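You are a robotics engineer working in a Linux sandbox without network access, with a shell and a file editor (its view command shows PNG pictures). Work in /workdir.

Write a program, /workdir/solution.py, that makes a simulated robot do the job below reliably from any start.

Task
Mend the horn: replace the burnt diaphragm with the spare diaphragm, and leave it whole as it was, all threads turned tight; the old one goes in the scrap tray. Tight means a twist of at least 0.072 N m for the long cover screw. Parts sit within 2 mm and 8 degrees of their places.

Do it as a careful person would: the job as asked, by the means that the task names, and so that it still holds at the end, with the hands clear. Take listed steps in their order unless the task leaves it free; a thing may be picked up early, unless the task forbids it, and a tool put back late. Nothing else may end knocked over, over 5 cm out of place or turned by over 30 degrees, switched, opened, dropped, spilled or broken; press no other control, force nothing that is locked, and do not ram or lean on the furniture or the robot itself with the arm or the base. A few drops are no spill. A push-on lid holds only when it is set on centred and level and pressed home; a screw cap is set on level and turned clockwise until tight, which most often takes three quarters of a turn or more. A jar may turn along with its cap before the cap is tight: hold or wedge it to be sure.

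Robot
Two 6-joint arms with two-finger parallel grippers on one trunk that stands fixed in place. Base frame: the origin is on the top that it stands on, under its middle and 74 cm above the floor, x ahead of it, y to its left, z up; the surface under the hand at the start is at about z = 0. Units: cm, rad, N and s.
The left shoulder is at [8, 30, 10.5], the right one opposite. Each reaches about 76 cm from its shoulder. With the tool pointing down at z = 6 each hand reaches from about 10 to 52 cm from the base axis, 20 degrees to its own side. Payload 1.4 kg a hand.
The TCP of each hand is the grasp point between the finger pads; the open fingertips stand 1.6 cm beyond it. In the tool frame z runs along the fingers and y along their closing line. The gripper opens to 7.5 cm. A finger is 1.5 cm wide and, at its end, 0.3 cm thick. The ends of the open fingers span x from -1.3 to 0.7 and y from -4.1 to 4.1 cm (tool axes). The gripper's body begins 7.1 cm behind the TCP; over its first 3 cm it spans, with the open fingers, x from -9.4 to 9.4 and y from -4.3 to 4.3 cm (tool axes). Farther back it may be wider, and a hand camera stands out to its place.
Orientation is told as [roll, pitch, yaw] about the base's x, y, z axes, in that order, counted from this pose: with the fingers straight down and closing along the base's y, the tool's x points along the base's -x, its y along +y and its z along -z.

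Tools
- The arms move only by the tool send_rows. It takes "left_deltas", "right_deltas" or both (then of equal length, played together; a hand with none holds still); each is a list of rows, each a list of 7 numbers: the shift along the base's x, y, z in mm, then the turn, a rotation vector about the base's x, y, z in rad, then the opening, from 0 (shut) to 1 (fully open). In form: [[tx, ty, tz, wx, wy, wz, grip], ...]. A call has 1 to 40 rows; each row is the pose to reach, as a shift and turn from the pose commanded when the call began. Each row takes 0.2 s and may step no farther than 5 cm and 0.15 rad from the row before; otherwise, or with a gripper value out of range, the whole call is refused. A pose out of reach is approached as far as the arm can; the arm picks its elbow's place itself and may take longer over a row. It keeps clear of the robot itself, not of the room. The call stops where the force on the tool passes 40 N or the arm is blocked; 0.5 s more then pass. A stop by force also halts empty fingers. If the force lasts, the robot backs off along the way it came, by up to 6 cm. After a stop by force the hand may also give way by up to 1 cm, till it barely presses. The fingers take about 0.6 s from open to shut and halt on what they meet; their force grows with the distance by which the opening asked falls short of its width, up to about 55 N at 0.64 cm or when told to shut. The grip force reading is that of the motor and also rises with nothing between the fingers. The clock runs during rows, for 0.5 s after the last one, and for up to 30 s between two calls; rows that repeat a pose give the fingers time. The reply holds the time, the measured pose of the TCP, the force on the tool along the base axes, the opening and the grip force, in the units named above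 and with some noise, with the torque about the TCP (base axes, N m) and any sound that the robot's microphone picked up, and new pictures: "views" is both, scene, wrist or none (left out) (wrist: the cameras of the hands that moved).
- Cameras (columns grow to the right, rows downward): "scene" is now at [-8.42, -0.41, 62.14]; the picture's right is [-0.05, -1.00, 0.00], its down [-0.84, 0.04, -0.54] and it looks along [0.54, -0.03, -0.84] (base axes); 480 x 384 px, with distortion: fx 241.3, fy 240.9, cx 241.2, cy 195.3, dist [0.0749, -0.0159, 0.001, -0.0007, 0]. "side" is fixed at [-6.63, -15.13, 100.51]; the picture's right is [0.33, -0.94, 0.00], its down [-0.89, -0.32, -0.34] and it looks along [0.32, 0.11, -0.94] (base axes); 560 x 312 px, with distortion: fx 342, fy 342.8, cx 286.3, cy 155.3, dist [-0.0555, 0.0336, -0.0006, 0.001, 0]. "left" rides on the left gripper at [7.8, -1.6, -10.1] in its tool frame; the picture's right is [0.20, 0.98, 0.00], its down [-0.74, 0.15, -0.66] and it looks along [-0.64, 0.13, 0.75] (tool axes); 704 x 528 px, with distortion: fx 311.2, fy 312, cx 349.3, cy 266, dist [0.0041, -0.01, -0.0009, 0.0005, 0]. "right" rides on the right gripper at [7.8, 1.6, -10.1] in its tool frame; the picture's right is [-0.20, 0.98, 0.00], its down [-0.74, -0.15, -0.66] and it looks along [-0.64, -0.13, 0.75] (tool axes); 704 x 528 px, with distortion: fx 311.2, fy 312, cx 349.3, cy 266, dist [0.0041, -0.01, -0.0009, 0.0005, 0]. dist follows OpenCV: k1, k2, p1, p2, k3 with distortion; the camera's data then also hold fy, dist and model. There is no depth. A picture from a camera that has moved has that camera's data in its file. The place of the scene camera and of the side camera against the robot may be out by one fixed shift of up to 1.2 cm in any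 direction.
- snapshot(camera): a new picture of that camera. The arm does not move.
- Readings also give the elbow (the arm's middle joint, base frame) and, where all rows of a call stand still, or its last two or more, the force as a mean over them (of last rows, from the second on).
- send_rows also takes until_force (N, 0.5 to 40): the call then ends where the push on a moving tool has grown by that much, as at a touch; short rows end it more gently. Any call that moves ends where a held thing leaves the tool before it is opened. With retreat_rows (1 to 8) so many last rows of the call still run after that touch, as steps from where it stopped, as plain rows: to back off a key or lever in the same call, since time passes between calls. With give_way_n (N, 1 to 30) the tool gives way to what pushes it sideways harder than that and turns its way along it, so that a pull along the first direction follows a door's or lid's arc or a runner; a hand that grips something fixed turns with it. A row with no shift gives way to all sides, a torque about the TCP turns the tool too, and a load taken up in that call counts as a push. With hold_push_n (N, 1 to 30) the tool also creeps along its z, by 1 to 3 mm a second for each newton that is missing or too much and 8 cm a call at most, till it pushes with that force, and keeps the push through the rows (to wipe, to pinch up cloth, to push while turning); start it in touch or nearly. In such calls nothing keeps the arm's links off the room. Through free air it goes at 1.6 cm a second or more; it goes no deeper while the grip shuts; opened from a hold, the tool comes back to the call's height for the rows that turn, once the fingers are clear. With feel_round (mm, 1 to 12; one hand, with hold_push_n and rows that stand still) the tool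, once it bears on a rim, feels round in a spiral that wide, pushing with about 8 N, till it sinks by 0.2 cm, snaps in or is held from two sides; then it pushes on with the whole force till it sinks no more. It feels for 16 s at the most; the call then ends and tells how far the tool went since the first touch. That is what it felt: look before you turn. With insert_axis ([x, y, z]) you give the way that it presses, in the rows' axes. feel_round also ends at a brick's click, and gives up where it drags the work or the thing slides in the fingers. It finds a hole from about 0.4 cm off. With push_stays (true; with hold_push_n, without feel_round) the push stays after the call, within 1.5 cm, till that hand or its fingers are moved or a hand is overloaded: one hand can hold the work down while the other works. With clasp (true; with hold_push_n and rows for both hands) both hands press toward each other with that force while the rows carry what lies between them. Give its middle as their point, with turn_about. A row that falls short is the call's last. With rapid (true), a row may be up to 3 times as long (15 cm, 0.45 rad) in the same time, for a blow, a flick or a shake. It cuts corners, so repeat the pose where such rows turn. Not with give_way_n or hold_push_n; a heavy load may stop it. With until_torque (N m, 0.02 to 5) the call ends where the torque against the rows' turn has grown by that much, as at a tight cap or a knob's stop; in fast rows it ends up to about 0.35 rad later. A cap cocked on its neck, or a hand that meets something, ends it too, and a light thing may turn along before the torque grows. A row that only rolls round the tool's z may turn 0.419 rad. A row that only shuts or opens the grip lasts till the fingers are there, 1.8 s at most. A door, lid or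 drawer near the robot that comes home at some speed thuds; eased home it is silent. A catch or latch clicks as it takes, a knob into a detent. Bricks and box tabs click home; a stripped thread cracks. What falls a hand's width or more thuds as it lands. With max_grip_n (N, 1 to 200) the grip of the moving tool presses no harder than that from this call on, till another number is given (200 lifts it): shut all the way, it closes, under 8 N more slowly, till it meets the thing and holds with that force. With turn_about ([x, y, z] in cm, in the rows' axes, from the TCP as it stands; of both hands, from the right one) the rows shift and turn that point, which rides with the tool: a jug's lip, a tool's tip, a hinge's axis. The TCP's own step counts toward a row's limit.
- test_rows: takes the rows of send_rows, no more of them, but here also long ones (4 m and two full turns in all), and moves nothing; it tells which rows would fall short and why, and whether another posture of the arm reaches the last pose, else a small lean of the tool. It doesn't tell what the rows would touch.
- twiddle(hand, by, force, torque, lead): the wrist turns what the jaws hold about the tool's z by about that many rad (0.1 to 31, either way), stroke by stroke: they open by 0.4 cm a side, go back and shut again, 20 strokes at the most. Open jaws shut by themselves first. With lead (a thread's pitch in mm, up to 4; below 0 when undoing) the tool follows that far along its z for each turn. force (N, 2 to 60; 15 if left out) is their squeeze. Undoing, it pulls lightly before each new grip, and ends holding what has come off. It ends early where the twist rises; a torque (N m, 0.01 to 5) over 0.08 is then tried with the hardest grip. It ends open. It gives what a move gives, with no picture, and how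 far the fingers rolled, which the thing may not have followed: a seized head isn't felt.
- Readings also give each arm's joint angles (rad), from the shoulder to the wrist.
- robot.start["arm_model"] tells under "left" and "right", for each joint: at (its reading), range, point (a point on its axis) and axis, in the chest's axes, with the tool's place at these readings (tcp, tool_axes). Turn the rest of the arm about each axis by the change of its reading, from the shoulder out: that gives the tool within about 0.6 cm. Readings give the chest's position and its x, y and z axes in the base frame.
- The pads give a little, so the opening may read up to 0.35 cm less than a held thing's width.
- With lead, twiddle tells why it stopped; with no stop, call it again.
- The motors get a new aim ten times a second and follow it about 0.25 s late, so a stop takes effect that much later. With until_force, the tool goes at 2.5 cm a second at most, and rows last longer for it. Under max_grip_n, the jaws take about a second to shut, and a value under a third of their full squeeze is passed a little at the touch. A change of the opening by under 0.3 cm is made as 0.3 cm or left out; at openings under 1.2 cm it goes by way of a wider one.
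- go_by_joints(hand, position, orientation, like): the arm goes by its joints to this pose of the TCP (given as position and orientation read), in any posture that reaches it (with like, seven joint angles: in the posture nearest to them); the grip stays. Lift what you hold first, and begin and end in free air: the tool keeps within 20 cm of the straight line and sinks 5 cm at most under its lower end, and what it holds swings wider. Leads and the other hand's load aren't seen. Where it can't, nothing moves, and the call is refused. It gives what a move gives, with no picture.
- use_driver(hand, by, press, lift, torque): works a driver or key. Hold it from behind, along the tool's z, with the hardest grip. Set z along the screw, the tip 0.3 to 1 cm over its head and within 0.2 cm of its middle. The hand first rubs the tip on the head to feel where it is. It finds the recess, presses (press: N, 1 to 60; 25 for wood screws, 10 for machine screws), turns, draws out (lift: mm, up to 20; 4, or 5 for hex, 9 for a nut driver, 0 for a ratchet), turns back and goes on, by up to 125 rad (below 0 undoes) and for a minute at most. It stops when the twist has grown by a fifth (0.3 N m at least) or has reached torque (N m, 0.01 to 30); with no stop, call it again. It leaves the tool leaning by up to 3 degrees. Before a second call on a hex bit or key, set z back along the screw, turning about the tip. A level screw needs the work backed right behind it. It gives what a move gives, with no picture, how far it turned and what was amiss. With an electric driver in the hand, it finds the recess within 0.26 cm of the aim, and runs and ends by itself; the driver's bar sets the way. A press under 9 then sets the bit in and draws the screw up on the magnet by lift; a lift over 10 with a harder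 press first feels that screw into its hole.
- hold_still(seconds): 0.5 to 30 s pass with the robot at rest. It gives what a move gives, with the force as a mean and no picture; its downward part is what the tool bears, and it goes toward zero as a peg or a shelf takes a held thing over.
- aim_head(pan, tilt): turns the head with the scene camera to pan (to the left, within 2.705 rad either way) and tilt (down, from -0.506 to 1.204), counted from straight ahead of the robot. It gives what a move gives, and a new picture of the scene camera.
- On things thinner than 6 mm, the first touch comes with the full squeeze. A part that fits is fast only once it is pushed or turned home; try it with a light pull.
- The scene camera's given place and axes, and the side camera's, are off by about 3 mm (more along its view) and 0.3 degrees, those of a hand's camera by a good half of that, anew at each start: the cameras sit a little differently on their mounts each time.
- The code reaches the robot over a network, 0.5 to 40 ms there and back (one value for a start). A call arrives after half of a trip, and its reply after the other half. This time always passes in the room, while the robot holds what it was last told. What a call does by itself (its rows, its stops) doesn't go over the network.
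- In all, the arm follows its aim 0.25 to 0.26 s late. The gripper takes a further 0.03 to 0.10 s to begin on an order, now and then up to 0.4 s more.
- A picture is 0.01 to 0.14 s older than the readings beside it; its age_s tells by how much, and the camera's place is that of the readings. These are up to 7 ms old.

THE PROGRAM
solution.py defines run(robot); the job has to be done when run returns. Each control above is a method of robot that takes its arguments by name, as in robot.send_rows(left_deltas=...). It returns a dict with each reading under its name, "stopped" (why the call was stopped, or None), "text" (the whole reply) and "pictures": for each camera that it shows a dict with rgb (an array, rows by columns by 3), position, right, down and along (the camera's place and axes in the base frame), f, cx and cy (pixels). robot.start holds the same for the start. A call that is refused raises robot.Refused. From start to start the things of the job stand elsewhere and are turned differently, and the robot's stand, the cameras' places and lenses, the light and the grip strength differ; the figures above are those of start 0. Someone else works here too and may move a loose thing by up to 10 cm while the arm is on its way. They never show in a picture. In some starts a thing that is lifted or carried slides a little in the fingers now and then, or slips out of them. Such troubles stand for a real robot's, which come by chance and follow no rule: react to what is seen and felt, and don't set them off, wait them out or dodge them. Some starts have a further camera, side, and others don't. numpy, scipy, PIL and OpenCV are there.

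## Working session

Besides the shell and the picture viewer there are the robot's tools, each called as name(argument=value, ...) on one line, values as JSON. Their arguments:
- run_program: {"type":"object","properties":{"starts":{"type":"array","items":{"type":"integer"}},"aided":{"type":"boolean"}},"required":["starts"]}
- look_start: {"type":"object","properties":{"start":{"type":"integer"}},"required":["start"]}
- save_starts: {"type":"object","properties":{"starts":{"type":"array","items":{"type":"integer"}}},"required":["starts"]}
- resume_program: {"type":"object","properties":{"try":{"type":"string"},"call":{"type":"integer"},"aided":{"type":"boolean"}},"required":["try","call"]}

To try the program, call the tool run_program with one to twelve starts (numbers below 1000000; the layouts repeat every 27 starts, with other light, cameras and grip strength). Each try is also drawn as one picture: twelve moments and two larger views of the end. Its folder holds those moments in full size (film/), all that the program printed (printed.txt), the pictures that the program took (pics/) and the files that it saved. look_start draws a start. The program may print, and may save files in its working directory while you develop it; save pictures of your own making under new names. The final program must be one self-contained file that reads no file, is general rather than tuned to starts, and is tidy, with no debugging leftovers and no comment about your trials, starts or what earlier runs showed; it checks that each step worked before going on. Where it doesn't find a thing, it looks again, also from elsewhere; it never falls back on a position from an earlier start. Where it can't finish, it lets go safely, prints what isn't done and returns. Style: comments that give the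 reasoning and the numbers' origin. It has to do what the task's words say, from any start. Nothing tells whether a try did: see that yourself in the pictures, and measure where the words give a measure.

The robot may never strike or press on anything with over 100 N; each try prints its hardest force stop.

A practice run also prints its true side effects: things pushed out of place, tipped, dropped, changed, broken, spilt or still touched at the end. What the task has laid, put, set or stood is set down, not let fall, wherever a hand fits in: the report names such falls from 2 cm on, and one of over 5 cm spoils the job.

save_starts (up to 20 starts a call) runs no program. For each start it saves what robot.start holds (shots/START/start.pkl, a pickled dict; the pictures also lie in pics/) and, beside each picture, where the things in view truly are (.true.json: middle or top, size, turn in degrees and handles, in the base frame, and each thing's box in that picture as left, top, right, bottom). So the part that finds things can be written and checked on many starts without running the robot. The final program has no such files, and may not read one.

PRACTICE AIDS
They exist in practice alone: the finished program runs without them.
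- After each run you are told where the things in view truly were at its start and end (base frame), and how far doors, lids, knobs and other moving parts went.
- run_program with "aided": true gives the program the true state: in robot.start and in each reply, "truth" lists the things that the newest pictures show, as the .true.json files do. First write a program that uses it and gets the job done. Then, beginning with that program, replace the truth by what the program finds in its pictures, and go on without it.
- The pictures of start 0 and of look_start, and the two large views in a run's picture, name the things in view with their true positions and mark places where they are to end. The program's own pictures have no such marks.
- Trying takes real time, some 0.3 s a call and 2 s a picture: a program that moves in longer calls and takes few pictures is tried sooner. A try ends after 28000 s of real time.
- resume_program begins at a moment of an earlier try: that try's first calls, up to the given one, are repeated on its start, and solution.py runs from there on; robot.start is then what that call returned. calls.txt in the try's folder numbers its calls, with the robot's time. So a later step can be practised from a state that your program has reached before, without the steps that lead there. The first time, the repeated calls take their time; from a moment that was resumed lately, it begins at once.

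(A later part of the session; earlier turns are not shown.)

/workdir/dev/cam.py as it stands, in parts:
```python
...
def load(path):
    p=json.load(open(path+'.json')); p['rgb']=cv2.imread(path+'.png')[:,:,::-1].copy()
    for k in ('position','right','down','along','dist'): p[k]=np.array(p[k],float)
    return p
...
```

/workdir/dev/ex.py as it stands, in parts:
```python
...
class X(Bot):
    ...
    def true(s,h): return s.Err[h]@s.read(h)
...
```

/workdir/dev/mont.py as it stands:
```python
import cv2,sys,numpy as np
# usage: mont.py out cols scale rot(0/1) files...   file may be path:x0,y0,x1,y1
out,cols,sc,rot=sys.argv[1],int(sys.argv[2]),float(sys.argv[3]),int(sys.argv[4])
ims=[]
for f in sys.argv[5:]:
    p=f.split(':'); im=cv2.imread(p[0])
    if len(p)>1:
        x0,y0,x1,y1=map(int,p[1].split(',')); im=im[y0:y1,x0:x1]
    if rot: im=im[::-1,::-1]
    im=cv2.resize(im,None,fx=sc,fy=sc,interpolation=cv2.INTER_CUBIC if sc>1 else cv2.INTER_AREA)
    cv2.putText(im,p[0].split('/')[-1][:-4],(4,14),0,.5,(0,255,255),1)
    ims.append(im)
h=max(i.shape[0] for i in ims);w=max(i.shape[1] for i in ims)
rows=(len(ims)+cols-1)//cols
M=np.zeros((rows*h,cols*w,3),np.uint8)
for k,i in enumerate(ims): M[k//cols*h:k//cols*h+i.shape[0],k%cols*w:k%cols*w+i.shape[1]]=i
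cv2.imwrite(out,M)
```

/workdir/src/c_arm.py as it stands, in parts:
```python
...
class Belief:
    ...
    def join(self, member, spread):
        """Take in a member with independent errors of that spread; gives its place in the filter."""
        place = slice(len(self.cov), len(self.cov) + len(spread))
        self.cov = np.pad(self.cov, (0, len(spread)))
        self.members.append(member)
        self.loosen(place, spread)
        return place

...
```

```bash
cd /workdir && cut -c1-200 runs/018_start0/printed.txt | head -72; P=runs/018_start0/pics; L=($(ls $P/*left.png | tail -16)); python3 dev/mont.py v/a.png 3 1.6 180 ${L[2]}:170,80,530,380 ${L[4]}:170,80,530,380 ${L[8]}:170,80,530,380 ${L[9]}:170,80,530,380 ${L[11]}:170,80,530,380 ${L[12]}:170,80,530,380
```

```text
[[ 6.   30.01  6.41]
 [ 8.   29.99 10.5 ]
 [19.26 29.88 34.38]
 [44.47 29.64 35.24]
 [48.3  29.6  27.77]
 [44.29 29.61 24.31]] [[ 0.    0.   -1.  ]
 [ 0.01  1.    0.  ]
 [ 0.01  1.    0.  ]
 [ 0.01  1.    0.  ]
 [ 1.   -0.01 -0.02]
 [ 0.02  0.01  1.  ]] [[-2.58  3.02]
 [-1.54  2.06]
 [ 0.03  3.05]
 [-1.54  1.54]
 [ 0.03  3.11]
 [-2.06  2.06]]
 see 0 left horn share 0.98 n 116 step [ 1.97 -0.32 -0.12 -0.16 -0.03  0.23] sd [1.27 1.12 1.02 0.23 0.26 0.3 ]
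True
at left t 191.9 n 5 [37.32 -9.26 11.1 ] miss [-0.76  0.13 -0.38  2.12  1.61 -0.17] lead [-1. 10.  1. -7. -0.  0.] trim [ 0.  3. -4.  3. -2.  0.] F [-2.5, 2.6, -1.2] w 7.51
 see 1 left horn share 0.99 n 141 step [-0.12 -0.11 -0.5   0.01  0.09  0.02] sd [0.39 0.44 0.62 0.17 0.16 0.19]
gripped left t 194.6 n 7 [37.37 -9.33 11.06]  lead [-0.  7.  1. -4.  2.  0.] trim [ 0.  3. -4.  3. -2.  0.] F [0.9, -1.9, 0.2] w 5.4
   T clamping ring [37.8, -10.0, 9.5] -90.0 0 [9.0, 9.9] [5.4, 5.4, 0.9]
   T burnt diaphragm [37.8, -10.0, 8.6] -90.0 0 [7.8, 9.4] [7.0, 5.4, 1.6]
   T speaker horn [37.8, -10.0, 4.2] -90.0 0 [0.0, 8.3] [16.0, 12.0, 8.3]
up left t 196.6 n 8 [37.25 -9.22 12.13]  lead [ -1. -18.  -2.  -4.   0.   1.] trim [ 0.  3. -4.  3. -2.  0.] F [4.3, -4.4, 1.9] w 5.4
 see 2 left horn share 0.99 n 135 step [ 0.26 -0.45  1.14 -0.   -0.08 -0.07] sd [0.3  0.33 0.46 0.15 0.14 0.16]
 see 2 left ring share 0.63 n 26 step [-0.83  1.11 -0.05  0.6   0.31  0.  ] sd [1.44 1.44 0.61 1.16 1.15 0.17]
   T clamping ring [37.7, -9.9, 10.4] -90.0 1 [9.9, 10.9] [5.4, 5.4, 0.9]
   T burnt diaphragm [37.8, -10.0, 8.6] -90.0 0 [7.8, 9.4] [7.0, 5.4, 1.6]
   T speaker horn [37.8, -10.0, 4.2] -90.0 0 [0.0, 8.3] [16.0, 12.0, 8.3]
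 see 3 left horn share 0.24 n 20 step [-0.46 -0.25 -0.23  0.07  0.13  0.04] sd [0.54 0.64 0.72 0.17 0.16 0.16]
 see 3 left ring share 0.93 n 14 step [-0.33 -0.9   0.34 -0.44  0.03  0.  ] sd [1.44 1.44 0.61 1.16 1.15 0.17]
   T clamping ring [37.6, -9.8, 13.2] -91.0 1 [12.7, 13.7] [5.4, 5.4, 0.9]
   T burnt diaphragm [37.8, -10.0, 8.6] -90.0 0 [7.8, 9.4] [7.0, 5.4, 1.6]
   T speaker horn [37.8, -10.0, 4.2] -90.0 0 [0.0, 8.3] [16.0, 12.0, 8.3]
 see 4 left ring share 0.00 n 0 step [0. 0. 0. 0. 0. 0.] sd [1.44 1.44 0.61 1.16 1.15 0.17]
   T clamping ring [35.9, 4.5, 1.9] -61.0 0 [1.4, 2.3] [5.4, 5.4, 0.9]
down left t 202.5 n 14 [34.88  5.14  1.69] miss [-2.24  2.47 -3.71  1.58  2.03  0.51] lead [-3.  9. -1.  6. -1. -1.] trim [-2. 14. -2. -7. -2. -3.] F [0.3, -0.1, 3.6] w 5.37
 see 5 left ring share 0.00 n 0 step [0. 0. 0. 0. 0. 0.] sd [1.44 1.44 0.61 1.16 1.15 0.17]
   T clamping ring [35.8, 4.6, 0.5] -62.0 0 [0.0, 0.9] [5.4, 5.4, 0.9]
 see 6 left ring share 0.00 n 0 step [0. 0. 0. 0. 0. 0.] sd [1.44 1.45 0.68 1.16 1.15 0.17]
   T clamping ring [35.8, 4.6, 0.5] -62.0 0 [0.0, 0.9] [5.4, 5.4, 0.9]
 see 7 left horn share 0.99 n 163 step [-2.41 -2.01  0.25 -0.14  0.06 -0.36] sd [2.09 1.99 2.84 0.39 0.4  0.29]
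 see 8 left horn share 0.99 n 85 step [ 1.67  1.32  0.35  0.01 -0.16  0.24] sd [1.07 1.13 1.32 0.25 0.23 0.27]
 see 9 left horn share 0.98 n 154 step [-0.86  0.75  0.73  0.08  0.04 -0.21] sd [1.02 1.05 0.99 0.25 0.22 0.29]
 see 10 left horn share 0.98 n 145 step [ 1.24  0.66 -1.13  0.06  0.16  0.35] sd [1.29 1.11 0.99 0.23 0.26 0.31]
True
at left t 220.9 n 29 [37.41 -9.43  9.72] miss [-0.5  -1.82 -5.17  2.77  1.93 -0.09] lead [-3. -1. -3.  5. -0. -0.] trim [ 0. 17. -5.  2. -5. -2.] F [-1.7, 2.1, 0.5] w 7.48
 see 11 left horn share 0.98 n 162 step [-0.87 -0.87 -0.16  0.11  0.05 -0.1 ] sd [0.33 0.38 0.6  0.17 0.15 0.19]
gripped left t 222.5 n 31 [37.47 -9.35  9.74]  lead [-2. -1. -3.  4.  2. -0.] trim [ 0. 17. -5.  2. -5. -2.] F [-0.6, 0.3, 1.2] w 7.05
   T burnt diaphragm [37.8, -10.0, 8.6] -90.0 0 [7.8, 9.4] [7.0, 5.4, 1.6]
   T speaker horn [37.8, -10.0, 4.2] -90.0 0 [0.0, 8.3] [16.0, 12.0, 8.3]
up left t 224.4 n 32 [37.44 -9.38  9.87]  lead [ -1. -39.  -0.   0.  -1.  -0.] trim [ 0. 17. -5.  2. -5. -2.] F [2.9, -3.4, -0.6] w 7.05
 see 12 left horn share 0.98 n 163 step [-0.19 -0.66  0.99  0.1   0.02 -0.11] sd [0.28 0.3  0.34 0.15 0.14 0.16]
 see 12 left burnt share 0.25 n 29 step [-1.93  1.02 -0.14 -1.74 -0.35  1.35] sd [1.44 1.44 0.6  1.16 1.15 2.42]
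   T burnt diaphragm [37.8, -10.0, 8.6] -90.0 0 [7.8, 9.4] [7.0, 5.4, 1.6]
   T speaker horn [37.8, -10.0, 4.2] -90.0 0 [0.0, 8.3] [16.0, 12.0, 8.3]
 see 13 left horn share 0.98 n 159 step [-0.39 -0.33  0.74  0.01  0.05 -0.12] sd [0.45 0.52 0.68 0.17 0.15 0.16]
 see 13 left burnt share 0.32 n 36 step [-1.04 -0.48 -0.24  1.14  1.01 -1.13] sd [1.44 1.44 0.6  1.16 1.15 2.42]
   T burnt diaphragm [37.8, -9.9, 8.6] -90.0 0 [7.8, 9.4] [7.0, 5.4, 1.6]
   T speaker horn [37.8, -10.0, 4.2] -90.0 0 [0.0, 8.3] [16.0, 12.0, 8.3]
STOPPED send_rows stopped in row 4 (left hand): the held thing left the tool; the commanded pose is now the measured one
 see 14 left burnt share 0.06 n 4 step [ 0.67 -0.47  0.17  0.12  0.29  0.32] sd [1.44 1.44 0.6  1.16 1.15 2.42]
   T burnt diaphragm [37.6, -9.3, 8.6] -88.0 0 [7.8, 9.4] [7.0, 5.4, 1.6]
down left t 236.1 n 38 [37.23 -3.07  7.92] miss [  -8.87 -213.23   55.77    2.85    7.32  -34.75] lead [ -4. 111.  55. -54.   5.  -1.] trim [  0.  -2. -17.  14.  -5.  -2.] F [-2.4, 4.7, 21.4] w 0.0
 see 15 left burnt share 0.09 n 6 step [-0.16 -0.39  0.07  0.17 -0.05  0.34] sd [1.44 1.44 0.6  1.16 1.15 2.42]
   T burnt diaphragm [37.6, -9.3, 8.6] -88.0 0 [7.8, 9.4] [7.0, 5.4, 1.6]
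Traceback (most recent call last):
```

View /workdir/v/a.png

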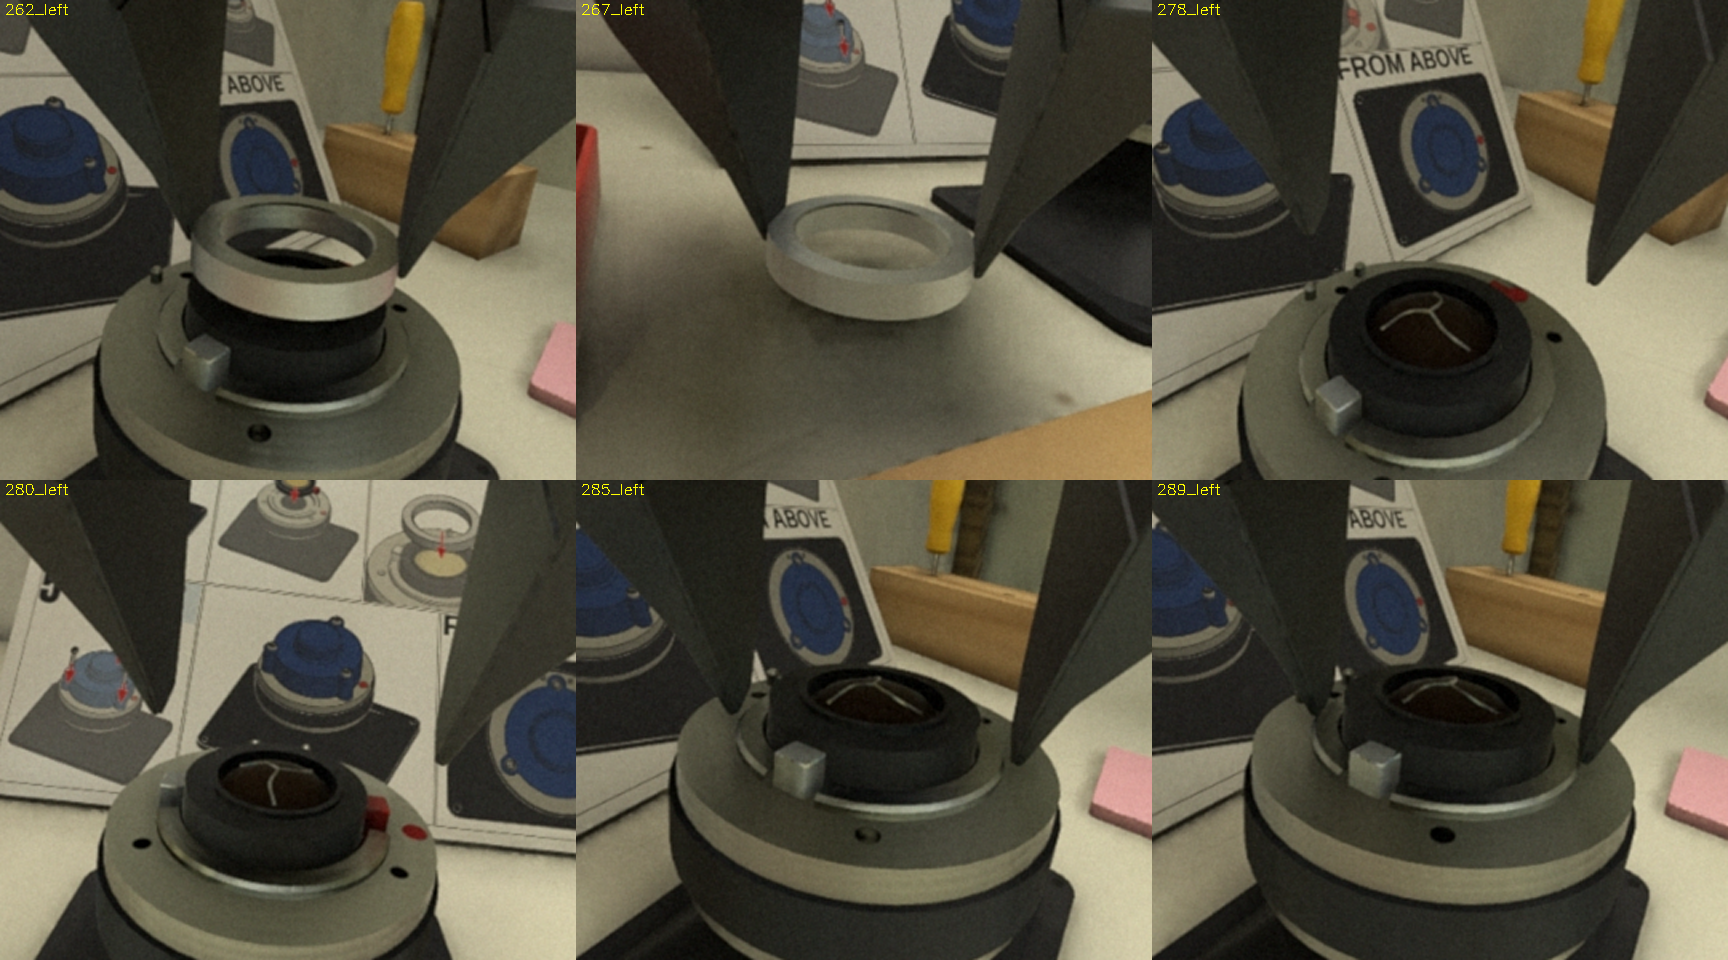

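```bash
cd /workdir && cat > dev/t13.py <<'EOF'
import json,numpy as np,sys
np.set_printoptions(suppress=True,precision=0,linewidth=200)
for l in open(sys.argv[1]):
    d=json.loads(l); A=np.array([d['a0']]+d['aims']); q=np.array(d['q']); q0=np.array(d['q0'])
    f=lambda x:' '.join('%5.0f'%v for v in x*1e3)
    print(d['side'][0],'%6.1f'%d['t'],int(d['free']),'n%2d'%len(d['aims']),'| moved',f(q-q0),'| last',f(A[-1]-A[-2]),'| aim-q',f(A[-1]-q-d['strain']),'| q',(q[1:4]*100))
EOF
python3 dev/t13.py runs/018_start0/sends.jsonl
```

```text
l  188.1 1 n10 | moved  -145   -99   213  -270  -566  -965 | last   -15    11   -16    15   -60   -93 | aim-q    -4    15   -18    15    -8    -8 | q [ 51. 123.  78.]
l  189.0 1 n 1 | moved    -0    13   -14     4     6    -2 | last     0    12   -10     0    12     0 | aim-q    -4    13   -14    11    -2    -5 | q [ 53. 122.  79.]
l  190.0 1 n 1 | moved    -1     4   -17    20    -8    -2 | last     0     0   -13    15   -10     0 | aim-q    -3    10   -10     5    -4    -3 | q [ 53. 120.  81.]
l  191.9 0 n 7 | moved     1    32    -1     7     0    -0 | last     0     4     0     0     0     0 | aim-q    -1    13    -3    -5    -2     0 | q [ 56. 120.  81.]
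l  194.6 0 n 3 | moved    -0     3    -0    -4    -2    -0 | last     0     0     0     0     0     0 | aim-q    -0    10    -3    -1    -0     1 | q [ 57. 120.  81.]
l  196.6 0 n 7 | moved     1   -24     2     4    -0    -1 | last     0    -4     0     0     0     0 | aim-q    -0   -14    -6    -1    -2     1 | q [ 54. 120.  81.]
l  197.7 1 n 2 | moved     3     9  -119   108    -0     1 | last     0     9   -64    55     0     0 | aim-q    -3    20   -18    10    -1    -0 | q [ 55. 108.  92.]
l  200.6 1 n11 | moved  -154  -378   978  -579   189   307 | last     0    34    60   -95     0     0 | aim-q    -3    11    13   -23     2    -2 | q [ 17. 206.  34.]
l  202.5 0 n 6 | moved     3    39     5   -16     1     1 | last     0     6     0     0     0     0 | aim-q    -5    23    -2    -1    -3    -4 | q [ 21. 206.  33.]
l  204.0 0 n 3 | moved     2     4    -3     1    -7     1 | last     0     0     0     0     0     0 | aim-q    -7    19     1    -2     4    -6 | q [ 22. 206.  33.]
l  206.3 0 n 9 | moved    -1   -39    -1    -3    -1    -0 | last     0    -6     0     0     0     0 | aim-q    -2   -12    -0    -4     0    -3 | q [ 18. 206.  33.]
l  207.9 1 n 5 | moved     1   -85  -328   422    -1    -1 | last     0    -3   -83    87     0     0 | aim-q    -3     1   -29    14     1    -2 | q [  9. 173.  75.]
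l  210.3 1 n 9 | moved    59   444  -538   163  -426  -740 | last     6    67   -99    56   -44   -88 | aim-q     4    15   -13     6   -10    -5 | q [ 54. 119.  91.]
l  212.2 1 n 6 | moved   108   213  -399   212   318   525 | last    16    60  -114    71    50    85 | aim-q     6    25   -36    23     6     7 | q [ 75.  79. 112.]
l  214.8 1 n 9 | moved   125  -111   202   -64   494   873 | last    14    10   -17    35    52   106 | aim-q     3    12   -12    14     7     6 | q [ 64.  99. 106.]
l  217.7 1 n11 | moved  -161   -96   206  -251  -622 -1063 | last   -15    13   -21    23   -60   -94 | aim-q    -4    14   -14     8   -11    -6 | q [ 54. 120.  81.]
l  218.6 1 n 1 | moved     0    -1    -8     8     0     1 | last     0    -9     7    -4     3     0 | aim-q    -4     6     2    -3    -9    -7 | q [ 54. 119.  82.]
l  220.9 0 n 9 | moved     3    53     3    -5     0     0 | last     0     5     0     0     0     0 | aim-q    -3    16    -8     7    -5    -2 | q [ 60. 120.  81.]
l  222.5 0 n 3 | moved    -1    -0    -0     0    -2    -0 | last     0     0     0     0     0     0 | aim-q    -2    16    -8     7    -3    -2 | q [ 60. 120.  81.]
l  224.4 0 n 7 | moved     1    -3     0    -0     1     0 | last     0    -4     0     0     0     0 | aim-q    -1   -22    -5     3    -6    -2 | q [ 59. 120.  81.]
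l  225.6 1 n 2 | moved    -0    47   -88    82     1    -0 | last     0     6   -59    54     0     0 | aim-q    -1   -10   -41    32    -7    -2 | q [ 64. 111.  89.]
l  228.1 1 n17 | moved   -83  -236   314  -101    49    99 | last     0    35    64  -100     0     0 | aim-q  -443  -375   787  -448    91   141 | q [ 40. 142.  79.]
l  236.1 0 n37 | moved     4   107   -55    54    -5     1 | last     0     6     0     0     0     0 | aim-q    -4   109    38   -40    -1    -3 | q [ 51. 137.  85.]
l  237.8 0 n 3 | moved   -29     6    -2   -46    46    -4 | last     0     0     0     0     0     0 | aim-q    25   103    40     6   -47     2 | q [ 51. 137.  80.]
```

```bash
cd /workdir && cat > dev/t14.py <<'EOF'
import json,glob,numpy as np,cv2
M=np.full((5*400,6*330,3),255,np.uint8)
for s in range(27):
    T={}
    for f in glob.glob(f'shots/{s}/pics/*.true.json'):
        for t in json.load(open(f))['things']: T[t['name']]=t
    g=lambda n:T.get(n,{})
    c=lambda n:np.array(g(n).get('centre',[np.nan]*3))
    sp=c('spare diaphragm')
    print(s,'H',c('speaker horn')[:2],'spare',sp,g('spare diaphragm').get('yaw'),g('spare diaphragm').get('tilt'),'rR %.0f rL %.0f'%(np.hypot(*(sp[:2]-[6,-30])),np.hypot(*(sp[:2]-[6,30]))),'drv',c('electric cross screwdriver')[:2],g('tool block').get('yaw'),'leaf',c('leaflet')[:2],g('leaflet').get('yaw'),'pad',c('pink packing pad')[:2]-c('speaker horn')[:2])
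    ox,oy=s%6*330,s//6*400
    P=lambda p:(int(ox+150-p[1]*2.8),int(oy+280-p[0]*2.8))
    for n,t in T.items():
        if 'size' in t and 'centre' in t:
            a=np.radians(t['yaw']); R=np.array([[np.cos(a),-np.sin(a)],[np.sin(a),np.cos(a)]]); h=np.array(t['size'][:2])/2
            pts=np.array([P(R@(h*k)+t['centre'][:2]) for k in ([1,1],[1,-1],[-1,-1],[-1,1])])
            col={'spare':(0,0,255),'speak':(0,0,0),'scrap':(0,0,150),'pink ':(200,100,255),'elect':(0,160,0),'tool ':(0,120,180),'spiri':(255,0,0)}.get(n[:5],(130,130,130))
            cv2.polylines(M,[pts],True,col,2 if n[:5]=='spare' else 1)
    for y in (30,-30): cv2.circle(M,P((6,y)),8,(0,0,0),1)
    cv2.circle(M,P((0,0)),12,(0,0,0),1); cv2.putText(M,str(s),(ox+5,oy+90),0,.7,(0,0,0),2)
M=np.vstack([M[k*400+60:k*400+310] for k in range(5)])
cv2.imwrite('v/a.png',M)
EOF
python3 dev/t14.py
```

```text
0 H [ 37.8 -10. ] spare [ 18.2 -11.6   0.8] 173.0 0 rR 22 rL 43 drv [ 43.6 -43.1] -13.0 leaf [ 58.5 -14.1] -89.0 pad [ -9.5 -18. ]
1 H [32.8 -5. ] spare [18.3 -1.4  0.8] -55.0 0 rR 31 rL 34 drv [ 36.2 -36.3] -37.0 leaf [55.  -6.4] -89.0 pad [ -9.5 -18. ]
2 H [ 37.8 -10. ] spare [ 28.2 -25.3   1.4] 131.0 14 rR 23 rL 60 drv [ 41.5 -44.6] -13.0 leaf [ 60.9 -10.5] -90.0 pad [ -4.9 -16. ]
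3 H [ 32.8 -15. ] spare [ 44.2 -12.4   0.8] 105.0 0 rR 42 rL 57 drv [ 35.5 -44.8] 4.0 leaf [ 61.4 -22.2] -88.0 pad [ -9.5 -18. ]
4 H [ 27.8 -15. ] spare [ 14.6 -21.    0.8] 101.0 0 rR 12 rL 52 drv [ 33.9 -44.6] -4.0 leaf [ 51.2 -16.9] -97.0 pad [ -9.5 -18. ]
5 H [ 37.8 -10. ] spare [ 40.4 -26.7   0.8] 146.0 0 rR 35 rL 66 drv [ 32.9 -41.1] 13.0 leaf [ 63.5 -15.4] -95.0 pad [ -9.5 -18. ]
6 H [ 37.8 -10. ] spare [25.5 -8.3  0.8] 79.0 0 rR 29 rL 43 drv [ 42.8 -36.5] 26.0 leaf [66.8 -1.6] -91.0 pad [ -9.5 -18. ]
7 H [ 37.8 -10. ] spare [ 21.9 -14.8   1.3] -164.0 11 rR 22 rL 48 drv [ 44.3 -40.4] 1.0 leaf [ 62.8 -12.4] -99.0 pad [-18.5 -10.4]
8 H [ 32.8 -10. ] spare [ 13.  -17.1   0.8] 150.0 0 rR 15 rL 48 drv [ 38.1 -38.2] -3.0 leaf [56.2 -8.6] -96.0 pad [ -9.5 -18. ]
9 H [ 27.8 -10. ] spare [ 40.1 -13.5   0.8] -74.0 0 rR 38 rL 55 drv [nan nan] -29.0 leaf [ 57.  -12.4] -87.0 pad [ -9.5 -18. ]
10 H [ 32.8 -15. ] spare [47.8 -8.3  0.8] 86.0 0 rR 47 rL 57 drv [ 37.6 -39.7] 15.0 leaf [ 63.2 -15. ] -90.0 pad [ -9.5 -18. ]
11 H [32.8  5. ] spare [ 20.1 -10.7   1.6] -167.0 0 rR 24 rL 43 drv [ 40.6 -24.3] -12.0 leaf [57.8 13.8] -83.0 pad [-15.3 -17.4]
12 H [32.8  5. ] spare [15.5  0.4  0.8] 167.0 0 rR 32 rL 31 drv [ 37.8 -27.7] -19.0 leaf [56.9  3.8] -105.0 pad [ -9.5 -18. ]
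13 H [32.8  5. ] spare [44.2 11.7  0.8] -68.0 0 rR 57 rL 42 drv [ 37.3 -20.7] -31.0 leaf [60.5  7.9] -91.0 pad [ -9.5 -18. ]
14 H [32.8 -5. ] spare [ 34.8 -19.6   0.8] 153.0 0 rR 31 rL 57 drv [ 38.7 -37.1] -24.0 leaf [58.5 -2.3] -92.0 pad [ -9.5 -18. ]
15 H [32.8 -5. ] spare [ 37.9 -20.8   0.8] -3.0 0 rR 33 rL 60 drv [ 31.9 -34.9] 7.0 leaf [ 58.5 -14.3] -87.0 pad [ -9.5 -18. ]
16 H [ 37.8 -10. ] spare [ 35.8 -28.8   0.8] 104.0 0 rR 30 rL 66 drv [ 36.7 -47. ] 10.0 leaf [65.6 -8.9] -97.0 pad [ -9.5 -18. ]
17 H [ 32.8 -15. ] spare [ 37.7 -33.1   0.8] 106.0 0 rR 32 rL 71 drv [ 34.3 -46.9] 18.0 leaf [ 62.2 -20.2] -89.0 pad [ -9.5 -18. ]
18 H [32.8 -5. ] spare [ 16.3 -18.8   1.6] -102.0 0 rR 15 rL 50 drv [ 39.5 -38. ] -22.0 leaf [57.8  2.1] -82.0 pad [-18.  -10.7]
19 H [ 37.8 -10. ] spare [ 17.8 -15.3   0.8] 49.0 0 rR 19 rL 47 drv [ 39.5 -47.3] 13.0 leaf [60.5 -3.6] -83.0 pad [ -9.5 -18. ]
20 H [ 27.8 -10. ] spare [ 28.4 -26.1   1.6] -121.0 0 rR 23 rL 60 drv [ 32.6 -42. ] -29.0 leaf [52.2 -7.2] -81.0 pad [  1.9 -18.4]
21 H [ 37.8 -10. ] spare [ 19.5 -12.7   0.8] -147.0 0 rR 22 rL 45 drv [ 41.6 -33.4] -20.0 leaf [ 68.2 -10. ] -90.0 pad [ -9.5 -18. ]
22 H [ 37.8 -10. ] spare [ 41.1 -32.    0.8] 137.0 0 rR 35 rL 71 drv [ 36.8 -43.2] -21.0 leaf [61.5 -4.3] -95.0 pad [ -9.5 -18. ]
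23 H [32.8 -5. ] spare [13.4 -6.5  1.4] 23.0 13 rR 25 rL 37 drv [ 33.8 -39.7] -20.0 leaf [58.1  8.6] -91.0 pad [-14.9  -4. ]
24 H [ 32.8 -15. ] spare [ 19.6 -21.6   0.8] -9.0 0 rR 16 rL 53 drv [ 31.9 -47.9] -9.0 leaf [ 55.4 -14.4] -97.0 pad [ -9.5 -18. ]
25 H [ 37.8 -10. ] spare [ 24.2 -13.8   0.8] 41.0 0 rR 24 rL 47 drv [ 37.4 -48.1] 24.0 leaf [ 64.  -19.6] -92.0 pad [ -9.5 -18. ]
26 H [32.8 -5. ] spare [ 19.4 -14.2   0.8] -134.0 0 rR 21 rL 46 drv [ 32.7 -40. ] 2.0 leaf [57.7 -7.3] -74.0 pad [ -9.5 -18. ]
```

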